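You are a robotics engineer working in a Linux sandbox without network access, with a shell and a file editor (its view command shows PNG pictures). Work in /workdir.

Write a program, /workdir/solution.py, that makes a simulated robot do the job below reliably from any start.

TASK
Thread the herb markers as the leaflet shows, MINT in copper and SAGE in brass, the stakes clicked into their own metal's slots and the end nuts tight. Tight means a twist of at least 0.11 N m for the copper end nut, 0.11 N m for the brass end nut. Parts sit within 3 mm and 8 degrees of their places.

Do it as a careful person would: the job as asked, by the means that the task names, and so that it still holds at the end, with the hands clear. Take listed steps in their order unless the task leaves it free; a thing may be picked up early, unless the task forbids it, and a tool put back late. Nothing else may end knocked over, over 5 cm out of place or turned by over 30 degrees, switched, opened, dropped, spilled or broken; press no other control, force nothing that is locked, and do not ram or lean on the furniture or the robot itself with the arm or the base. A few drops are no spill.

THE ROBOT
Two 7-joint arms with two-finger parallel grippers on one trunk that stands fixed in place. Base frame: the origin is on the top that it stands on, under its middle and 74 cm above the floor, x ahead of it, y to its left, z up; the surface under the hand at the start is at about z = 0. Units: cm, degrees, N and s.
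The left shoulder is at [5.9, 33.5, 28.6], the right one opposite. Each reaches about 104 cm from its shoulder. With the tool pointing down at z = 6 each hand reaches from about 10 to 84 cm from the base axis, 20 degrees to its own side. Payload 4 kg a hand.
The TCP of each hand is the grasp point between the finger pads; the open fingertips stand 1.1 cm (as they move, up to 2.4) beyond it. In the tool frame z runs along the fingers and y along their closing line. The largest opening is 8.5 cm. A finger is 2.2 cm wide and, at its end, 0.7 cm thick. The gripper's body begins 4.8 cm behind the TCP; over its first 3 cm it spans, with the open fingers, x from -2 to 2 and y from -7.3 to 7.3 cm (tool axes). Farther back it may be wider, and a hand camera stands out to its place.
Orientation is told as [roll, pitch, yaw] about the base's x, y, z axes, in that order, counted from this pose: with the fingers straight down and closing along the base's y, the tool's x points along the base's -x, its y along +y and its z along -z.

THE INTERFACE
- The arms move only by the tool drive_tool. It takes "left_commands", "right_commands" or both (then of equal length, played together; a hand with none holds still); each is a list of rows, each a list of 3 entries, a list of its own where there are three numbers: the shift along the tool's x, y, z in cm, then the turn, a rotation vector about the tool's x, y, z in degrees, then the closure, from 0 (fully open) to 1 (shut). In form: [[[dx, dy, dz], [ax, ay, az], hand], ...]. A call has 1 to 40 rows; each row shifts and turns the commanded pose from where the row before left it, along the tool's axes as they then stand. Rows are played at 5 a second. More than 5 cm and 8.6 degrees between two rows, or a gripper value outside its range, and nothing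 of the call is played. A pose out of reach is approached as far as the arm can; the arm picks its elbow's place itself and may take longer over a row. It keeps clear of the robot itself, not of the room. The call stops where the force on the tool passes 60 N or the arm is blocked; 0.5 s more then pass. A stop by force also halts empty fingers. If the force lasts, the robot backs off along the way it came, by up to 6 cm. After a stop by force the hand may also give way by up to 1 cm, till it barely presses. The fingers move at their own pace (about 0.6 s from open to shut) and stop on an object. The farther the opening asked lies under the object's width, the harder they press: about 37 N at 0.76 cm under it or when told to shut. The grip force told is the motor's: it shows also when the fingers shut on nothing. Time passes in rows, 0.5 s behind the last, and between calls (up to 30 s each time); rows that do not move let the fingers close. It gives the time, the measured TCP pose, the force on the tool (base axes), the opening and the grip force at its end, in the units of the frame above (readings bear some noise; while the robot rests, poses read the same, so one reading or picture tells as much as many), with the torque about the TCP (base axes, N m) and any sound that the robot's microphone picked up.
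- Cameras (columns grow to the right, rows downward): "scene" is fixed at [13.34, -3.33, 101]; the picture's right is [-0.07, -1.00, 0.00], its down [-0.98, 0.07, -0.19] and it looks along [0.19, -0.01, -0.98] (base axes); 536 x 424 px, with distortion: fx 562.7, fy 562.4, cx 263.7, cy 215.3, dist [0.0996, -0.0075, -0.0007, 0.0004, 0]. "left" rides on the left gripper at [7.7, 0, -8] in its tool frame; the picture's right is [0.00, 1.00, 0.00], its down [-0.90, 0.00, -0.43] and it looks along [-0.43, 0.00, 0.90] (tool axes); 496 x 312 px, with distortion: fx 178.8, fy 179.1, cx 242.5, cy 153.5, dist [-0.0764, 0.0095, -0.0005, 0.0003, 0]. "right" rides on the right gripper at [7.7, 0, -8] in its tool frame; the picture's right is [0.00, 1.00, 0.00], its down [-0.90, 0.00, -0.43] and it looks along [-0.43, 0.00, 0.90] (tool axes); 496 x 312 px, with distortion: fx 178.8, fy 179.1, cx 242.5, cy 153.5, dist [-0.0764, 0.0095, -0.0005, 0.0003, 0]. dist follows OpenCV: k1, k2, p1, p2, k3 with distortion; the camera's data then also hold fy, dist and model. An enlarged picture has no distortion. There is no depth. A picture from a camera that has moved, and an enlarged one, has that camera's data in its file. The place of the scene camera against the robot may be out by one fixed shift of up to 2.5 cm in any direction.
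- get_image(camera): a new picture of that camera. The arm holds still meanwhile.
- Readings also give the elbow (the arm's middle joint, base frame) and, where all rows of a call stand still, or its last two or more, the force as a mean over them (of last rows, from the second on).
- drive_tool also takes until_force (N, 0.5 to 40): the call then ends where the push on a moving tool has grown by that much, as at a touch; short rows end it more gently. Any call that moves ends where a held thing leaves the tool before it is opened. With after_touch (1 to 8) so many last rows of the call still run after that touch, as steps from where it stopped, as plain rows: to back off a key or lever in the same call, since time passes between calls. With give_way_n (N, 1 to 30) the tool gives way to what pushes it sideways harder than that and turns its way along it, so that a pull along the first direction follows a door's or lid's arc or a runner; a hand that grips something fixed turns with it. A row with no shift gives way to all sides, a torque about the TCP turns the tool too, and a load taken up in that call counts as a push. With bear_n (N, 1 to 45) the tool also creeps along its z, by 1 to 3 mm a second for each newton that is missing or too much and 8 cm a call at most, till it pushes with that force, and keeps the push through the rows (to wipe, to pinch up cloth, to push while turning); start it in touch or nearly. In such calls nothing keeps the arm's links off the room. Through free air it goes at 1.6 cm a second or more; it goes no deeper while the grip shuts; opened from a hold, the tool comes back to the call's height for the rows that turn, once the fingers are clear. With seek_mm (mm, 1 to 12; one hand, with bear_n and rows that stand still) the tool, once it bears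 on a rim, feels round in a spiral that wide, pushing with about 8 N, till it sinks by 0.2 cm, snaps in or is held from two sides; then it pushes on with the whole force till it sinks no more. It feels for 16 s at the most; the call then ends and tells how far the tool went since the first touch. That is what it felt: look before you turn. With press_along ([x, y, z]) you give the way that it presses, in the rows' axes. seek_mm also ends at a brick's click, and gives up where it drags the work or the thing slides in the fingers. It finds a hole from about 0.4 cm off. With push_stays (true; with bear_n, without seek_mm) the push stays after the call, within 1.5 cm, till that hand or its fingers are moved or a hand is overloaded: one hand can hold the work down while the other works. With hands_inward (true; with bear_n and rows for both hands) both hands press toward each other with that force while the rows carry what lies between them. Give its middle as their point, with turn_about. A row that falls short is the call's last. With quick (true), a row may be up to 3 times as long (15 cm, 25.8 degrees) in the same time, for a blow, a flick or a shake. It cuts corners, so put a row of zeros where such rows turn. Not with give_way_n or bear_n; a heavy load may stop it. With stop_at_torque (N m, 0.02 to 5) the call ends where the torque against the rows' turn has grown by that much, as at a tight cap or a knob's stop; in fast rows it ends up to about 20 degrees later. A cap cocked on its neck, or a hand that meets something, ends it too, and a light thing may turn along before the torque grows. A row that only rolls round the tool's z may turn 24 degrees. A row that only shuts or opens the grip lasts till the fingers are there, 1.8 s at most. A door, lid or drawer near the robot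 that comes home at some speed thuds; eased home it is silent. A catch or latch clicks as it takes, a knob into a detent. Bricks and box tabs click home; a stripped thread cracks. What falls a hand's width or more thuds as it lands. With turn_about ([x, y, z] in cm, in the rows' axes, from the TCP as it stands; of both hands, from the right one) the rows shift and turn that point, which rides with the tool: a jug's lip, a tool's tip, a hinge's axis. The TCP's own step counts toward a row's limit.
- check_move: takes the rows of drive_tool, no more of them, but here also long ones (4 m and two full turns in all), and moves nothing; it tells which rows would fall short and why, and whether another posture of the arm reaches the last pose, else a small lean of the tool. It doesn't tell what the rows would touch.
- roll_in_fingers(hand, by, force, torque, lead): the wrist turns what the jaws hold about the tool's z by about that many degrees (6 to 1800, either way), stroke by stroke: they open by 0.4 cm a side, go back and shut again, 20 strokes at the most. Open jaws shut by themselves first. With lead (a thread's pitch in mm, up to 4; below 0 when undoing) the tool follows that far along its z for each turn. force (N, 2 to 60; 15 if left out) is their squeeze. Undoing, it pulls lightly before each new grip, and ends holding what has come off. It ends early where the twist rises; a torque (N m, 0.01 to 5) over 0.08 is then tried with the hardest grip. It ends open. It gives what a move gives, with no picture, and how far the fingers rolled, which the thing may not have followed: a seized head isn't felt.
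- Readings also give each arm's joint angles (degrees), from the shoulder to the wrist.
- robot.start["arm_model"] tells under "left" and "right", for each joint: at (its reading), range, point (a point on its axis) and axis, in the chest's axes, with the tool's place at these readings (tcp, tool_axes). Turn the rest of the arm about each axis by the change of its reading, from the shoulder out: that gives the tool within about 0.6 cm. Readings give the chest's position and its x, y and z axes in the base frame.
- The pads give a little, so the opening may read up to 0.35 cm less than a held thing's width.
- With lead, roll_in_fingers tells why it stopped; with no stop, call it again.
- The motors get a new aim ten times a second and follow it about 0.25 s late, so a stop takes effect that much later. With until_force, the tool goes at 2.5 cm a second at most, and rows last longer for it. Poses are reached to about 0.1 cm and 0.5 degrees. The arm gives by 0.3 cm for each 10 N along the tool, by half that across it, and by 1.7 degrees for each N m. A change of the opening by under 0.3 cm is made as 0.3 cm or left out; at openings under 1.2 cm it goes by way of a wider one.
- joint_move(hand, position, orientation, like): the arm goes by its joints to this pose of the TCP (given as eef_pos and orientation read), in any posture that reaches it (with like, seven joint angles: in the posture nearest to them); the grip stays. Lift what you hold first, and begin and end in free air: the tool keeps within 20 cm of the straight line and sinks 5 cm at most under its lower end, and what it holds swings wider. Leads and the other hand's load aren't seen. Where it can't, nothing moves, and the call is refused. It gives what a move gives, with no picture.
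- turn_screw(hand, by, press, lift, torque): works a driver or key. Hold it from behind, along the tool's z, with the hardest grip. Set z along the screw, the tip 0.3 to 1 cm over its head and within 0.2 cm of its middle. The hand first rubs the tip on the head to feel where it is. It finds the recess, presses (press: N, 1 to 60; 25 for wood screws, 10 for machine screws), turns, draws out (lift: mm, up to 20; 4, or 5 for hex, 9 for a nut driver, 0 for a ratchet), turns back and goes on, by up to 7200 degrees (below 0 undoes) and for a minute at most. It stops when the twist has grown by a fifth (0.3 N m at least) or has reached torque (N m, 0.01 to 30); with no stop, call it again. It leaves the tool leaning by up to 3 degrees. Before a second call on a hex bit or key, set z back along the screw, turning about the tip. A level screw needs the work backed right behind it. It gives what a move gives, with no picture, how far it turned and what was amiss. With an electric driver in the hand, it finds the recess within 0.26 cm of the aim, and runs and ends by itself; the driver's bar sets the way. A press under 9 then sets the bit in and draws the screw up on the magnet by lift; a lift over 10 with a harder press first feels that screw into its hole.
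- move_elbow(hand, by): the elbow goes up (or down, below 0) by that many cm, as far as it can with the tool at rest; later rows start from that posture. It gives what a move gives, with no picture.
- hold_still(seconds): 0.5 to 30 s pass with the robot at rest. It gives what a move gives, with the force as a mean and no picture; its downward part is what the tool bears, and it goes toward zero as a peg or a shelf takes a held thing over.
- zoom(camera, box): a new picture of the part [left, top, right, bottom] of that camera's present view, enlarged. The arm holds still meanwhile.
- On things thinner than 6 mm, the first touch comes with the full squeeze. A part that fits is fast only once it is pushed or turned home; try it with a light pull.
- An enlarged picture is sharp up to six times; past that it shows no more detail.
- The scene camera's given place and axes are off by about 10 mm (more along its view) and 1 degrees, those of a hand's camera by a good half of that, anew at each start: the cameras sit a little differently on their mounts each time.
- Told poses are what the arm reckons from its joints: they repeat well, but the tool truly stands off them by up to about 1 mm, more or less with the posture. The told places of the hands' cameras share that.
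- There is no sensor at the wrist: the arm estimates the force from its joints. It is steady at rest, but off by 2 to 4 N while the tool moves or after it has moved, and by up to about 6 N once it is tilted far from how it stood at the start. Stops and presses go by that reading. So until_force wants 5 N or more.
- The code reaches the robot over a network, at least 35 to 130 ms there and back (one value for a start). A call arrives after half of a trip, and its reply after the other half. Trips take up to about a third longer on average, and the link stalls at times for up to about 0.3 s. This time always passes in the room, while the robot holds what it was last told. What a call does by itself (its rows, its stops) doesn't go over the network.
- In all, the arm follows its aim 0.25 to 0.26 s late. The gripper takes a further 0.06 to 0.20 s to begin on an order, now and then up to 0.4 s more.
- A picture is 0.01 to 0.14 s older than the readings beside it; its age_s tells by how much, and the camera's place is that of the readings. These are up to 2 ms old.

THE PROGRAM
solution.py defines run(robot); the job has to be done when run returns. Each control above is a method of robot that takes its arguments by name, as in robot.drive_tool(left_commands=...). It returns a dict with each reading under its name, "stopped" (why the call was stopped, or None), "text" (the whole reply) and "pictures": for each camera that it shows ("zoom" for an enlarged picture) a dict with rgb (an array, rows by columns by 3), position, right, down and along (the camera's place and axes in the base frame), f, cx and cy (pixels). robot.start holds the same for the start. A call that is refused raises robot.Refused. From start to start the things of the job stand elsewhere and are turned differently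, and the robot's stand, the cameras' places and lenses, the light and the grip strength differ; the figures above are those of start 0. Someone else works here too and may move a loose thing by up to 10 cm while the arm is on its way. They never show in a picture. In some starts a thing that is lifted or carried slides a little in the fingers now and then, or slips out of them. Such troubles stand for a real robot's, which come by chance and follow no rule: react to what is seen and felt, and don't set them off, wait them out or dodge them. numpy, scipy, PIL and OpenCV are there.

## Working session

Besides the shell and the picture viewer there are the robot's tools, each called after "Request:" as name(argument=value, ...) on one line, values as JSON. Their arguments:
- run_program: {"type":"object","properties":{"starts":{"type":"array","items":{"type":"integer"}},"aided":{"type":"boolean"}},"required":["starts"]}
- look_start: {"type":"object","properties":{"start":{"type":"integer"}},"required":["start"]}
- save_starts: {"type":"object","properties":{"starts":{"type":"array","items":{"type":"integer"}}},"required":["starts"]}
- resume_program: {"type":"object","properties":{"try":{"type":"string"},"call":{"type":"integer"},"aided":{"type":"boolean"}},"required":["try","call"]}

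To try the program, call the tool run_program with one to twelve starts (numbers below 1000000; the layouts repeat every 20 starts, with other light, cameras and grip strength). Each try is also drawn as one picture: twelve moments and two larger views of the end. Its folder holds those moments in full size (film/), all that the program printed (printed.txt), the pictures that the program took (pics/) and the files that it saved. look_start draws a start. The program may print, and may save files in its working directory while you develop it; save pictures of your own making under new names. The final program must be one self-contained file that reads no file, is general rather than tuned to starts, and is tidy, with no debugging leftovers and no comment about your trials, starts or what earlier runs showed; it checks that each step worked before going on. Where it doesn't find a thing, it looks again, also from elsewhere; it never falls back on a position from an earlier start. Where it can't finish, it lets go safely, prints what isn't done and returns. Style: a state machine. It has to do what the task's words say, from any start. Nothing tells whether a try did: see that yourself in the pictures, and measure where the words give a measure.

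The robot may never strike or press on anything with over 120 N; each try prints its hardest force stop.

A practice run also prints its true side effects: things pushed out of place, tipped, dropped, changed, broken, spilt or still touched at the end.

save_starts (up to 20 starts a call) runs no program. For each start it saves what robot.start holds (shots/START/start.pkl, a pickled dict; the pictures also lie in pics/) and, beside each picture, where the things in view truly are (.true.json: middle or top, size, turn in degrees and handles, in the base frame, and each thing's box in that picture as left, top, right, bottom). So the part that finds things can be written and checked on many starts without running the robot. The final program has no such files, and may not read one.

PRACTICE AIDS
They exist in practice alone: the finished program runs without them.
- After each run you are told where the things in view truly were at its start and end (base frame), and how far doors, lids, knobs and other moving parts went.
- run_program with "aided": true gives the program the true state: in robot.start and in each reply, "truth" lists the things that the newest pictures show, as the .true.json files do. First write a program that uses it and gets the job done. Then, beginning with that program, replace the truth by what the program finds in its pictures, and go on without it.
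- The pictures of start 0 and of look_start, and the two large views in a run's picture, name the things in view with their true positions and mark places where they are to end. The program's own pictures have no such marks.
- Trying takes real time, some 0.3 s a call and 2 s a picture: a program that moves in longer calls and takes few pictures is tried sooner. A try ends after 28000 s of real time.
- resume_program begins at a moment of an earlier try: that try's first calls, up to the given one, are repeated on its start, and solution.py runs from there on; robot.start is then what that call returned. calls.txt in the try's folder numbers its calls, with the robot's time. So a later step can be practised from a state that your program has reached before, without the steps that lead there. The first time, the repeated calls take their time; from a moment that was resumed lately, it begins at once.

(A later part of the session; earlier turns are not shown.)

Request:
run_program(starts=[80,81,82,83,84,85,87,88], aided=true)

```text
start 80: the program ran to its end; ended at 1357 s after 571 calls; force stops 0; side effects: none; picture: runs/028_start80/film.png
truly, at the start (base frame, cm): threading jig middle [38.7, -6.2, 3.7], turned 1.0 degrees; round glass bead middle [48.5, -35.2, 1.4], turned 125.0 degrees; teal letter bead middle [38.1, 18.9, 1.7], turned 172.0 degrees; pink letter bead middle [31.5, 16.4, 1.7], turned 53.0 degrees; yellow letter bead middle [33.8, 6.4, 1.3], turned 43.0 degrees; red letter bead middle [28.1, 22.8, 1.7], turned 85.0 degrees; round glass bead middle [37.9, -18.6, 0.6], turned -98.0 degrees; blue letter bead middle [46.9, 6.8, 0.9], turned 118.0 degrees; green letter bead middle [32.1, 11.6, 1.7], turned -154.0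 degrees; orange letter bead middle [36.8, 15.0, 1.7], turned -122.0 degrees; purple letter bead middle [34.5, 27.4, 1.7], turned 97.0 degrees; copper marker stake middle [38.0, -23.5, 2.8], turned -90.0 degrees; copper end nut middle [43.4, -18.7, 0.9], turned -30.0 degrees; brass marker stake middle [38.0, -29.0, 2.8], turned -90.0 degrees; brass end nut middle [25.5, -29.9, 0.9], turned 120.0 degrees; white letter bead middle [42.4, 15.9, 1.7], turned -87.0 degrees
truly, at the end (base frame, cm): threading jig middle [38.7, -6.2, 3.7], turned 1.0 degrees; round glass bead middle [43.2, -6.1, 9.2], turned -129.0 degrees; teal letter bead middle [34.2, -6.3, 10.7], turned 179.0 degrees; pink letter bead middle [31.5, 16.4, 1.7], turned 53.0 degrees; yellow letter bead middle [33.8, 6.4, 1.3], turned 43.0 degrees; red letter bead middle [28.1, 22.8, 1.7], turned 85.0 degrees; round glass bead middle [34.2, -6.3, 9.2], turned -113.0 degrees; blue letter bead middle [43.2, -6.1, 10.7], turned 2.0 degrees; green letter bead middle [32.1, 11.6, 1.7], turned -154.0 degrees; orange letter bead middle [36.8, 15.0, 1.7], turned -122.0 degrees; purple letter bead middle [34.5, 27.4, 1.7], turned 97.0 degrees; copper marker stake middle [34.2, -6.2, 9.5], turned 1.0 degrees; copper end nut middle [43.4, -18.7, 0.9], turned -30.0 degrees; brass marker stake middle [43.2, -6.1, 9.5], turned 1.0 degrees; brass end nut middle [25.5, -29.9, 0.9], turned 120.0 degrees; teal t-shirt middle [43.0, -53.7, 3.2], its own corners (two of the hem, then the upper outer ends) [[43.5, -61.6, 0.1], [42.6, -54.4, 0.1], [52.8, -48.7, 0.1], [35.3, -59.2, 0.1]], the middle of its top edge [45.2, -45.3, 0.5], 20% lying open
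THREAD: forced drop
SET_DOWN: forced drop
PICK_PART: there is no way to grasp the glass bead
PICK_PART: there is no way to grasp the glass bead
THREAD: forced drop
THREAD: forced drop
Nothing is to be found for: T bead on the copper stake
Not done: T bead on the copper stake
Not done: G bead on the brass stake
Not done: N bead on the copper stake
Not done: A bead on the brass stake
Not done: I bead on the copper stake
Not done: S bead on the brass stake
Not done: M bead on the copper stake
Not done: copper end nut on the copper stake
Not done: brass end nut on the brass stake

start 81: the program ran to its end; ended at 1850 s after 782 calls; force stops 0; side effects: none; picture: runs/028_start81/film.png
truly, at the start (base frame, cm): threading jig middle [27.6, -6.2, 3.7], turned 82.0 degrees; round glass bead middle [21.2, -33.1, 1.4], turned 96.0 degrees; teal letter bead middle [22.9, 29.2, 1.7], turned 6.0 degrees; pink letter bead middle [29.2, 10.3, 1.7], turned -99.0 degrees; yellow letter bead middle [20.7, 13.2, 1.7], turned -41.0 degrees; round glass bead middle [21.1, -18.6, 0.6], turned 133.0 degrees; blue letter bead middle [32.3, 24.9, 1.7], turned 3.0 degrees; green letter bead middle [27.4, 19.3, 1.7], turned 120.0 degrees; orange letter bead middle [18.1, 21.5, 1.7], turned -6.0 degrees; purple letter bead middle [37.3, 23.1, 1.2], turned 24.0 degrees; copper marker stake middle [28.0, -23.5, 2.8], turned -90.0 degrees; copper end nut middle [35.5, -33.6, 1.7], turned -143.0 degrees; brass marker stake middle [28.0, -29.0, 2.8], turned -90.0 degrees; brass end nut middle [25.6, -38.4, 1.7], turned -51.0 degrees; leaflet middle [52.4, 4.6, 13.3], turned -89.0 degrees; grey letter bead middle [33.2, 11.9, 1.7], turned -76.0 degrees
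truly, at the end (base frame, cm): threading jig middle [28.5, -6.1, 3.7], turned 88.0 degrees; round glass bead middle [28.4, -10.5, 9.2], turned -8.0 degrees; teal letter bead middle [28.4, -10.6, 10.7], turned -89.0 degrees; pink letter bead middle [28.4, -10.6, 12.5], turned -91.0 degrees; yellow letter bead middle [28.4, -10.6, 14.3], turned 180.0 degrees; red letter bead middle [28.4, -10.6, 16.1], turned -3.0 degrees; round glass bead middle [28.6, -1.6, 9.2], turned 78.0 degrees; blue letter bead middle [28.6, -1.6, 10.7], turned -93.0 degrees; green letter bead middle [28.6, -1.6, 12.5], turned 176.0 degrees; orange letter bead middle [28.6, -1.6, 14.3], turned -7.0 degrees; purple letter bead middle [28.6, -1.6, 16.1], turned -2.0 degrees; copper marker stake middle [28.4, -10.6, 9.5], turned 88.0 degrees; copper end nut middle [28.4, -10.6, 17.9], turned 60.0 degrees; brass marker stake middle [28.6, -1.6, 9.5], turned 89.0 degrees; brass end nut middle [28.6, -1.6, 17.9], turned 78.0 degrees; purple cloth middle [41.7, 43.4, 1.6], its own corners [[38.3, 54.6, 0.1], [32.9, 41.1, 1.3], [39.1, 27.6, 2.2], [52.8, 45.7, 0.1]], 37% lying open
INSERT: the blade did not find the slot
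PICK_PART: the fingers did not close on it
THREAD: forced drop
THREAD: forced drop
THREAD: forced drop
SET_DOWN: forced drop
THREAD: forced drop
SET_DOWN: forced drop
SET_DOWN: forced drop

start 82: the program ran to its end; ended at 1902 s after 848 calls; force stops 0; side effects: none; picture: runs/028_start82/film.png
truly, at the start (base frame, cm): threading jig middle [23.5, -5.4, 3.7], turned -136.0 degrees; round glass bead middle [18.8, -33.2, 1.4], turned 25.0 degrees; teal letter bead middle [33.6, 20.0, 0.9], turned 70.0 degrees; pink letter bead middle [20.2, 19.5, 1.7], turned -95.0 degrees; yellow letter bead middle [28.5, 25.7, 1.7], turned -163.0 degrees; red letter bead middle [25.2, 21.1, 1.7], turned -96.0 degrees; blue letter bead middle [13.6, 10.0, 1.7], turned -137.0 degrees; green letter bead middle [24.1, 30.9, 1.2], turned -161.0 degrees; orange letter bead middle [22.0, 14.9, 1.7], turned -117.0 degrees; purple letter bead middle [11.7, 13.6, 0.9], turned -4.0 degrees; copper marker stake middle [23.0, -23.5, 2.8], turned -90.0 degrees; copper end nut middle [20.8, -38.3, 1.7], turned 6.0 degrees; brass marker stake middle [23.0, -29.0, 2.8], turned -90.0 degrees; brass end nut middle [21.1, -18.0, 0.8], turned -11.0 degrees; leaflet middle [46.8, -0.1, 13.3], turned -90.0 degrees; teal t-shirt middle [28.0, -53.7, 3.2], its own corners (two of the hem, then the upper outer ends) [[28.4, -61.6, 0.1], [27.6, -54.4, 0.1], [37.8, -48.8, 0.1], [20.3, -59.2, 0.1]], the middle of its top edge [30.2, -45.3, 0.5], 20% lying open
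truly, at the end (base frame, cm): threading jig middle [23.5, -5.4, 3.7], turned -136.0 degrees; round glass bead middle [26.7, -2.3, 9.2], turned -11.0 degrees; teal letter bead middle [26.8, -2.3, 10.7], turned 135.0 degrees; pink letter bead middle [43.7, -35.9, 0.9], turned -117.0 degrees; yellow letter bead middle [28.5, 25.7, 1.7], turned -163.0 degrees; red letter bead middle [25.3, 21.4, 1.7], turned -98.0 degrees; round glass bead middle [20.2, -8.5, 9.2], turned -32.0 degrees; blue letter bead middle [20.3, -8.6, 10.7], turned 135.0 degrees; green letter bead middle [20.2, -8.5, 12.5], turned 135.0 degrees; orange letter bead middle [21.9, 15.0, 1.7], turned -118.0 degrees; purple letter bead middle [11.7, 13.6, 0.9], turned -4.0 degrees; copper marker stake middle [26.8, -2.3, 9.5], turned 44.0 degrees; copper end nut middle [20.8, -38.3, 1.7], turned 6.0 degrees; brass marker stake middle [20.3, -8.5, 9.5], turned 44.0 degrees; brass end nut middle [21.1, -18.0, 0.8], turned -11.0 degrees; grey letter bead middle [44.3, -36.3, 2.7], turned -117.0 degrees
truly, parts that move: window handle turns from 0 (shut) to 90 (open) degrees: 0 at the start, 0 to 0 on the way, 0 at the end
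SET_DOWN: forced drop
SET_DOWN: forced drop
THREAD: forced drop
SET_DOWN: forced drop
SET_DOWN: forced drop
THREAD: forced drop
Nothing is to be found for: N bead on the copper stake
Not done: N bead on the copper stake
Not done: A bead on the brass stake
Not done: I bead on the copper stake
Not done: S bead on the brass stake
Not done: M bead on the copper stake
Not done: copper end nut on the copper stake
Not done: brass end nut on the brass stake

start 83: the program ran to its end; ended at 1932 s after 885 calls; force stops 0; side effects: none; picture: runs/028_start83/film.png
truly, at the start (base frame, cm): threading jig middle [30.3, 0.3, 3.7], turned 54.0 degrees; round glass bead middle [42.3, -36.2, 0.6], turned 81.0 degrees; teal letter bead middle [39.4, 25.6, 1.7], turned -124.0 degrees; pink letter bead middle [20.9, 28.4, 0.9], turned -100.0 degrees; yellow letter bead middle [33.9, 30.0, 1.7], turned -174.0 degrees; red letter bead middle [25.4, 19.5, 1.7], turned -17.0 degrees; round glass bead middle [26.0, -36.4, 0.6], turned -95.0 degrees; blue letter bead middle [26.5, 15.2, 1.7], turned 168.0 degrees; green letter bead middle [35.1, 36.7, 0.9], turned 177.0 degrees; orange letter bead middle [25.3, 36.1, 0.9], turned 155.0 degrees; purple letter bead middle [32.5, 21.2, 1.7], turned -51.0 degrees; copper marker stake middle [33.0, -18.5, 2.8], turned -90.0 degrees; copper end nut middle [24.0, -29.9, 1.7], turned -153.0 degrees; brass marker stake middle [33.0, -24.0, 2.8], turned -90.0 degrees; brass end nut middle [24.3, -13.6, 0.9], turned -146.0 degrees; green bead board middle [32.9, -25.0, 1.3], turned -90.0 degrees
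truly, at the end (base frame, cm): threading jig middle [31.1, 0.3, 3.7], turned 58.0 degrees; round glass bead middle [28.8, -3.6, 9.2], turned -172.0 degrees; teal letter bead middle [28.7, -3.6, 10.7], turned -121.0 degrees; pink letter bead middle [28.7, -3.6, 12.5], turned 147.0 degrees; yellow letter bead middle [28.7, -3.5, 14.3], turned -123.0 degrees; red letter bead middle [28.7, -3.5, 16.1], turned 148.0 degrees; round glass bead middle [33.5, 4.1, 9.2], turned -139.0 degrees; blue letter bead middle [33.5, 4.1, 10.7], turned -33.0 degrees; green letter bead middle [33.5, 4.0, 12.5], turned 149.0 degrees; orange letter bead middle [33.5, 4.1, 14.3], turned -32.0 degrees; purple letter bead middle [33.4, 4.1, 16.1], turned 59.0 degrees; copper marker stake middle [28.7, -3.6, 9.5], turned 59.0 degrees; copper end nut middle [28.7, -3.6, 17.9], turned -65.0 degrees; brass marker stake middle [33.5, 4.1, 9.5], turned 58.0 degrees; brass end nut middle [33.5, 4.1, 17.9], turned 172.0 degrees; teal t-shirt middle [38.0, -48.7, 3.2], its own corners (two of the hem, then the upper outer ends) [[38.5, -56.6, 0.1], [37.6, -49.4, 0.1], [47.8, -43.7, 0.1], [30.3, -54.2, 0.1]], the middle of its top edge [40.2, -40.3, 0.5], 20% lying open
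THREAD: forced drop
SET_DOWN: forced drop
THREAD: forced drop
THREAD: forced drop
SET_DOWN: forced drop
SET_DOWN: forced drop
THREAD: forced drop
THREAD: forced drop
THREAD: forced drop
SET_DOWN: forced drop
THREAD: forced drop

start 84: the program ran to its end; ended at 1841 s after 828 calls; force stops 0; side effects: none; picture: runs/028_start84/film.png
truly, at the start (base frame, cm): threading jig middle [29.8, -10.8, 3.7], turned 164.0 degrees; round glass bead middle [16.1, -23.7, 0.6], turned 12.0 degrees; teal letter bead middle [37.1, 6.6, 0.9], turned -100.0 degrees; pink letter bead middle [26.9, 10.7, 1.7], turned -98.0 degrees; yellow letter bead middle [37.4, 17.9, 0.9], turned 31.0 degrees; red letter bead middle [26.9, 16.4, 1.7], turned -109.0 degrees; round glass bead middle [23.8, -34.5, 1.4], turned -112.0 degrees; blue letter bead middle [21.2, 10.5, 1.7], turned -6.0 degrees; green letter bead middle [20.1, 27.3, 1.7], turned -26.0 degrees; orange letter bead middle [16.9, 11.1, 1.3], turned 49.0 degrees; purple letter bead middle [17.2, 19.2, 1.4], turned -139.0 degrees; copper marker stake middle [28.3, -25.2, 2.8], turned -90.0 degrees; copper end nut middle [34.3, -41.2, 1.7], turned -32.0 degrees; brass marker stake middle [28.3, -30.7, 2.8], turned -90.0 degrees; brass end nut middle [43.0, -34.7, 0.8], turned -145.0 degrees; leaflet middle [52.0, -6.1, 13.3], turned -91.0 degrees
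truly, at the end (base frame, cm): threading jig middle [29.7, -10.7, 3.7], turned 163.0 degrees; round glass bead middle [25.4, -9.4, 9.2], turned 120.0 degrees; teal letter bead middle [34.0, -12.0, 10.7], turned -106.0 degrees; pink letter bead middle [34.1, -12.0, 12.5], turned 74.0 degrees; yellow letter bead middle [34.1, -12.0, 14.3], turned 74.0 degrees; red letter bead middle [34.1, -12.0, 16.1], turned -106.0 degrees; round glass bead middle [34.0, -12.0, 9.2], turned 90.0 degrees; blue letter bead middle [25.4, -9.4, 10.7], turned 74.0 degrees; green letter bead middle [25.4, -9.4, 12.5], turned -16.0 degrees; orange letter bead middle [25.4, -9.5, 14.3], turned -16.0 degrees; purple letter bead middle [25.4, -9.4, 16.1], turned -107.0 degrees; copper marker stake middle [34.0, -12.0, 9.5], turned -17.0 degrees; copper end nut middle [34.0, -12.0, 17.9], turned 62.0 degrees; brass marker stake middle [25.4, -9.4, 9.5], turned -17.0 degrees; brass end nut middle [25.4, -9.4, 17.9], turned -143.0 degrees; purple cloth middle [41.8, 43.3, 1.6], its own corners [[38.3, 54.5, 0.1], [32.9, 41.1, 1.3], [39.1, 27.6, 2.2], [52.8, 45.7, 0.1]], 37% lying open
SET_DOWN: forced drop
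FIND_PART: the left arm finds no pose for its next move
SEARCH: there is no free way for the left arm
SEARCH: there is no free way for the left arm
SEARCH: there is no free way for the left arm
SEARCH: there is no free way for the left arm
SEARCH: there is no free way for the left arm
SEARCH: there is no free way for the left arm
SET_DOWN: forced drop
THREAD: forced drop
SET_DOWN: forced drop
THREAD: forced drop
THREAD: forced drop
THREAD: forced drop
THREAD: forced drop
SET_DOWN: forced drop

start 85: the program ran to its end; ended at 1243 s after 528 calls; force stops 0; side effects: none; picture: runs/028_start85/film.png
truly, at the start (base frame, cm): threading jig middle [25.1, -1.9, 3.7], turned -52.0 degrees; round glass bead middle [18.4, -27.7, 1.4], turned -69.0 degrees; teal letter bead middle [28.6, 32.6, 1.7], turned 36.0 degrees; pink letter bead middle [23.7, 34.0, 1.7], turned 62.0 degrees; yellow letter bead middle [24.4, 14.7, 1.7], turned -157.0 degrees; red letter bead middle [38.1, 16.5, 0.9], turned -71.0 degrees; round glass bead middle [15.6, -15.9, 0.9], turned 90.0 degrees; blue letter bead middle [17.5, 11.2, 0.9], turned -144.0 degrees; green letter bead middle [16.4, 19.5, 0.9], turned -62.0 degrees; orange letter bead middle [20.9, 23.7, 1.7], turned 125.0 degrees; purple letter bead middle [19.4, 14.9, 1.7], turned -108.0 degrees; copper marker stake middle [28.0, -18.5, 2.8], turned -90.0 degrees; copper end nut middle [29.2, -36.6, 0.8], turned -177.0 degrees; brass marker stake middle [28.0, -24.0, 2.8], turned -90.0 degrees; brass end nut middle [22.0, -33.4, 1.7], turned 75.0 degrees; leaflet middle [51.9, 1.6, 13.3], turned -91.0 degrees
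truly, at the end (base frame, cm): threading jig middle [25.1, -1.9, 3.7], turned -52.0 degrees; round glass bead middle [22.3, 1.7, 9.2], turned -120.0 degrees; teal letter bead middle [22.3, 1.7, 10.7], turned -39.0 degrees; pink letter bead middle [23.7, 34.0, 1.7], turned 62.0 degrees; yellow letter bead middle [24.4, 14.7, 1.7], turned -157.0 degrees; red letter bead middle [38.1, 16.5, 0.9], turned -71.0 degrees; round glass bead middle [28.0, -5.4, 9.2], turned 10.0 degrees; blue letter bead middle [27.9, -5.4, 10.7], turned -140.0 degrees; green letter bead middle [16.4, 19.5, 0.9], turned -62.0 degrees; orange letter bead middle [20.9, 23.7, 1.7], turned 125.0 degrees; purple letter bead middle [19.4, 14.9, 1.7], turned -108.0 degrees; copper marker stake middle [22.4, 1.7, 9.5], turned -52.0 degrees; copper end nut middle [29.2, -36.6, 0.8], turned -177.0 degrees; brass marker stake middle [27.9, -5.4, 9.5], turned -53.0 degrees; brass end nut middle [22.0, -33.4, 1.7], turned 75.0 degrees; teal t-shirt middle [33.0, -48.7, 3.2], its own corners (two of the hem, then the upper outer ends) [[33.5, -56.6, 0.1], [32.6, -49.4, 0.1], [42.8, -43.7, 0.1], [25.3, -54.2, 0.1]], the middle of its top edge [35.2, -40.3, 0.5], 20% lying open
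SET_DOWN: forced drop
SET_DOWN: forced drop
THREAD: forced drop
Nothing is to be found for: T bead on the copper stake
Not done: T bead on the copper stake
Not done: G bead on the brass stake
Not done: N bead on the copper stake
Not done: A bead on the brass stake
Not done: I bead on the copper stake
Not done: S bead on the brass stake
Not done: M bead on the copper stake
Not done: copper end nut on the copper stake
Not done: brass end nut on the brass stake

start 87: the program ran to its end; ended at 1088 s after 420 calls; force stops 0; side effects: none; picture: runs/028_start87/film.png
truly, at the start (base frame, cm): threading jig middle [39.2, 0.6, 3.7], turned -156.0 degrees; round glass bead middle [43.8, -13.9, 0.6], turned 57.0 degrees; teal letter bead middle [45.7, 24.3, 1.7], turned -138.0 degrees; pink letter bead middle [26.6, 21.3, 0.9], turned 84.0 degrees; yellow letter bead middle [31.7, 15.8, 1.7], turned -78.0 degrees; red letter bead middle [27.6, 13.3, 1.4], turned -122.0 degrees; round glass bead middle [35.4, -15.0, 0.9], turned 177.0 degrees; blue letter bead middle [39.3, 9.8, 0.9], turned 13.0 degrees; green letter bead middle [38.7, 29.6, 1.7], turned -166.0 degrees; orange letter bead middle [34.5, 22.6, 1.7], turned 17.0 degrees; purple letter bead middle [34.6, 32.9, 1.7], turned 88.0 degrees; copper marker stake middle [38.6, -19.4, 2.8], turned -90.0 degrees; copper end nut middle [26.1, -18.4, 0.9], turned -3.0 degrees; brass marker stake middle [38.6, -24.9, 2.8], turned -90.0 degrees; brass end nut middle [42.5, -28.9, 1.7], turned 168.0 degrees; white letter bead middle [43.1, 20.2, 1.7], turned -88.0 degrees
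truly, at the end (base frame, cm): threading jig middle [39.3, 0.6, 3.7], turned -156.0 degrees; round glass bead middle [43.4, 2.4, 9.2], turned 91.0 degrees; teal letter bead middle [45.7, 24.3, 1.7], turned -138.0 degrees; pink letter bead middle [26.6, 21.3, 0.9], turned 84.0 degrees; yellow letter bead middle [31.7, 15.8, 1.7], turned -78.0 degrees; red letter bead middle [27.6, 13.3, 1.4], turned -122.0 degrees; round glass bead middle [43.4, 2.4, 10.4], turned 92.0 degrees; blue letter bead middle [39.3, 9.8, 0.9], turned 13.0 degrees; green letter bead middle [38.7, 29.6, 1.7], turned -166.0 degrees; orange letter bead middle [34.5, 22.6, 1.7], turned 17.0 degrees; purple letter bead middle [34.6, 32.9, 1.7], turned 88.0 degrees; copper marker stake middle [43.4, 2.4, 9.5], turned 24.0 degrees; copper end nut middle [26.1, -18.4, 0.9], turned -3.0 degrees; brass marker stake middle [35.1, -1.2, 9.5], turned 24.0 degrees; brass end nut middle [42.5, -28.9, 1.7], turned 168.0 degrees; teal t-shirt middle [43.0, -48.7, 3.2], its own corners (two of the hem, then the upper outer ends) [[43.4, -56.6, 0.1], [42.6, -49.4, 0.1], [52.8, -43.8, 0.1], [35.3, -54.2, 0.1]], the middle of its top edge [45.2, -40.3, 0.5], 20% lying open
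THREAD: forced drop
PICK_PART: there is no way to grasp the glass bead
Nothing is to be found for: glass bead on the brass stake
Not done: glass bead on the brass stake
Not done: E bead on the brass stake
Not done: T bead on the copper stake
Not done: G bead on the brass stake
Not done: N bead on the copper stake
Not done: A bead on the brass stake
Not done: I bead on the copper stake
Not done: S bead on the brass stake
Not done: M bead on the copper stake
Not done: copper end nut on the copper stake
Not done: brass end nut on the brass stake

start 88: the program ran to its end; ended at 1139 s after 501 calls; force stops 0; side effects: none; picture: runs/028_start88/film.png
truly, at the start (base frame, cm): threading jig middle [29.5, 7.5, 3.7], turned -14.0 degrees; round glass bead middle [17.1, -22.2, 1.4], turned 39.0 degrees; teal letter bead middle [16.4, 40.2, 0.9], turned -98.0 degrees; pink letter bead middle [19.6, 19.0, 1.7], turned -9.0 degrees; yellow letter bead middle [24.2, 24.8, 1.7], turned -53.0 degrees; red letter bead middle [28.1, 20.3, 1.7], turned -84.0 degrees; round glass bead middle [37.2, -9.3, 0.9], turned -177.0 degrees; blue letter bead middle [15.3, 26.5, 0.9], turned -113.0 degrees; green letter bead middle [26.5, 36.1, 1.7], turned 69.0 degrees; orange letter bead middle [36.5, 16.5, 0.9], turned -164.0 degrees; purple letter bead middle [23.0, 37.3, 1.7], turned -162.0 degrees; copper marker stake middle [28.0, -13.5, 2.8], turned -90.0 degrees; copper end nut middle [26.6, -31.1, 0.9], turned -137.0 degrees; brass marker stake middle [28.0, -19.0, 2.8], turned -90.0 degrees; brass end nut middle [39.8, -15.3, 0.9], turned -104.0 degrees; leaflet middle [52.7, 11.4, 13.3], turned -89.0 degrees
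truly, at the end (base frame, cm): threading jig middle [29.5, 7.5, 3.7], turned -14.0 degrees; round glass bead middle [33.9, 6.3, 9.2], turned -72.0 degrees; teal letter bead middle [48.5, 32.1, 1.2], turned -33.0 degrees; pink letter bead middle [19.6, 19.0, 1.7], turned -9.0 degrees; yellow letter bead middle [24.2, 24.8, 1.7], turned -53.0 degrees; red letter bead middle [28.1, 20.3, 1.7], turned -84.0 degrees; round glass bead middle [25.1, 8.6, 9.2], turned 53.0 degrees; blue letter bead middle [33.9, 6.4, 10.7], turned -103.0 degrees; green letter bead middle [26.5, 36.1, 1.7], turned 69.0 degrees; orange letter bead middle [36.5, 16.5, 0.9], turned -164.0 degrees; purple letter bead middle [23.0, 37.3, 1.7], turned -162.0 degrees; copper marker stake middle [25.1, 8.6, 9.5], turned -14.0 degrees; copper end nut middle [26.6, -31.1, 0.9], turned -137.0 degrees; brass marker stake middle [33.8, 6.4, 9.5], turned -14.0 degrees; brass end nut middle [39.8, -15.3, 0.9], turned -104.0 degrees; teal t-shirt middle [33.0, -43.7, 3.2], its own corners (two of the hem, then the upper outer ends) [[33.5, -51.6, 0.1], [32.6, -44.4, 0.1], [42.8, -38.7, 0.1], [25.3, -49.2, 0.1]], the middle of its top edge [35.2, -35.3, 0.5], 20% lying open
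SET_DOWN: forced drop
PICK_PART: the fingers did not close on it
SET_DOWN: forced drop
SET_DOWN: forced drop
SET_DOWN: forced drop
Nothing is to be found for: T bead on the copper stake
Not done: T bead on the copper stake
Not done: G bead on the brass stake
Not done: N bead on the copper stake
Not done: A bead on the brass stake
Not done: I bead on the copper stake
Not done: S bead on the brass stake
Not done: M bead on the copper stake
Not done: copper end nut on the copper stake
Not done: brass end nut on the brass stake
```

```bash
cd /workdir; ls; wc -l dev/*.py
```

```text
__pycache__
build.sh
data
dev
e1.py
e10.py
e2.py
e3.py
e4.py
e5.py
e6.py
e7.py
e8.py
e9.py
ed.py
lib.py
mkresume.py
mock.py
montage.py
moves.py
off.py
pics
runs
shots
show.py
solution.py
start0
summ.py
t1.py
t10.py
t11.py
t12.py
t13.py
t14.py
t15.py
t16.py
t17.py
t18.py
t19.py
t2.py
t20.py
t21.py
t22.py
t23.py
t24.py
t25.py
t26.py
t27.py
t28.py
t3.py
t30.py
t31.py
t32.py
t33.py
t34.py
t35.py
t36.py
t37.py
t38.py
t39.py
t4.py
t40.py
t41.py
t42.py
t43.py
t44.py
t45.py
t46.py
t47.py
t48.py
t49.py
t5.py
t50.py
t51.py
t52.py
t53.py
t54.py
t55.py
t56.py
t57.py
t58.py
t59.py
t6.py
t60.py
t61.py
t62.py
t63.py
t64.py
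t65.py
t66.py
t67.py
t68.py
t7.py
t8.py
t9.py
tr.sh
v
    86 dev/a_geom.py
    63 dev/b_arm.py
   104 dev/c_room.py
   101 dev/d_view.py
   193 dev/e_fit.py
   295 dev/f_rig.py
    61 dev/g_shapes.py
    47 dev/h_calib.py
    92 dev/i_survey.py
   302 dev/j_parts.py
   207 dev/k_bench.py
   221 dev/l_plan.py
   637 dev/m_job.py
    34 dev/x0.py
    41 dev/x1.py
    48 dev/x2.py
    52 dev/x3.py
    40 dev/x4.py
     6 dev/x5.py
    16 dev/x6.py
    40 dev/x_dev.py
     1 dev/x_dp.py
    19 dev/x_drop.py
     2 dev/x_ds.py
   109 dev/x_log.py
     1 dev/x_res.py
     2 dev/x_resume.py
  2820 total
```

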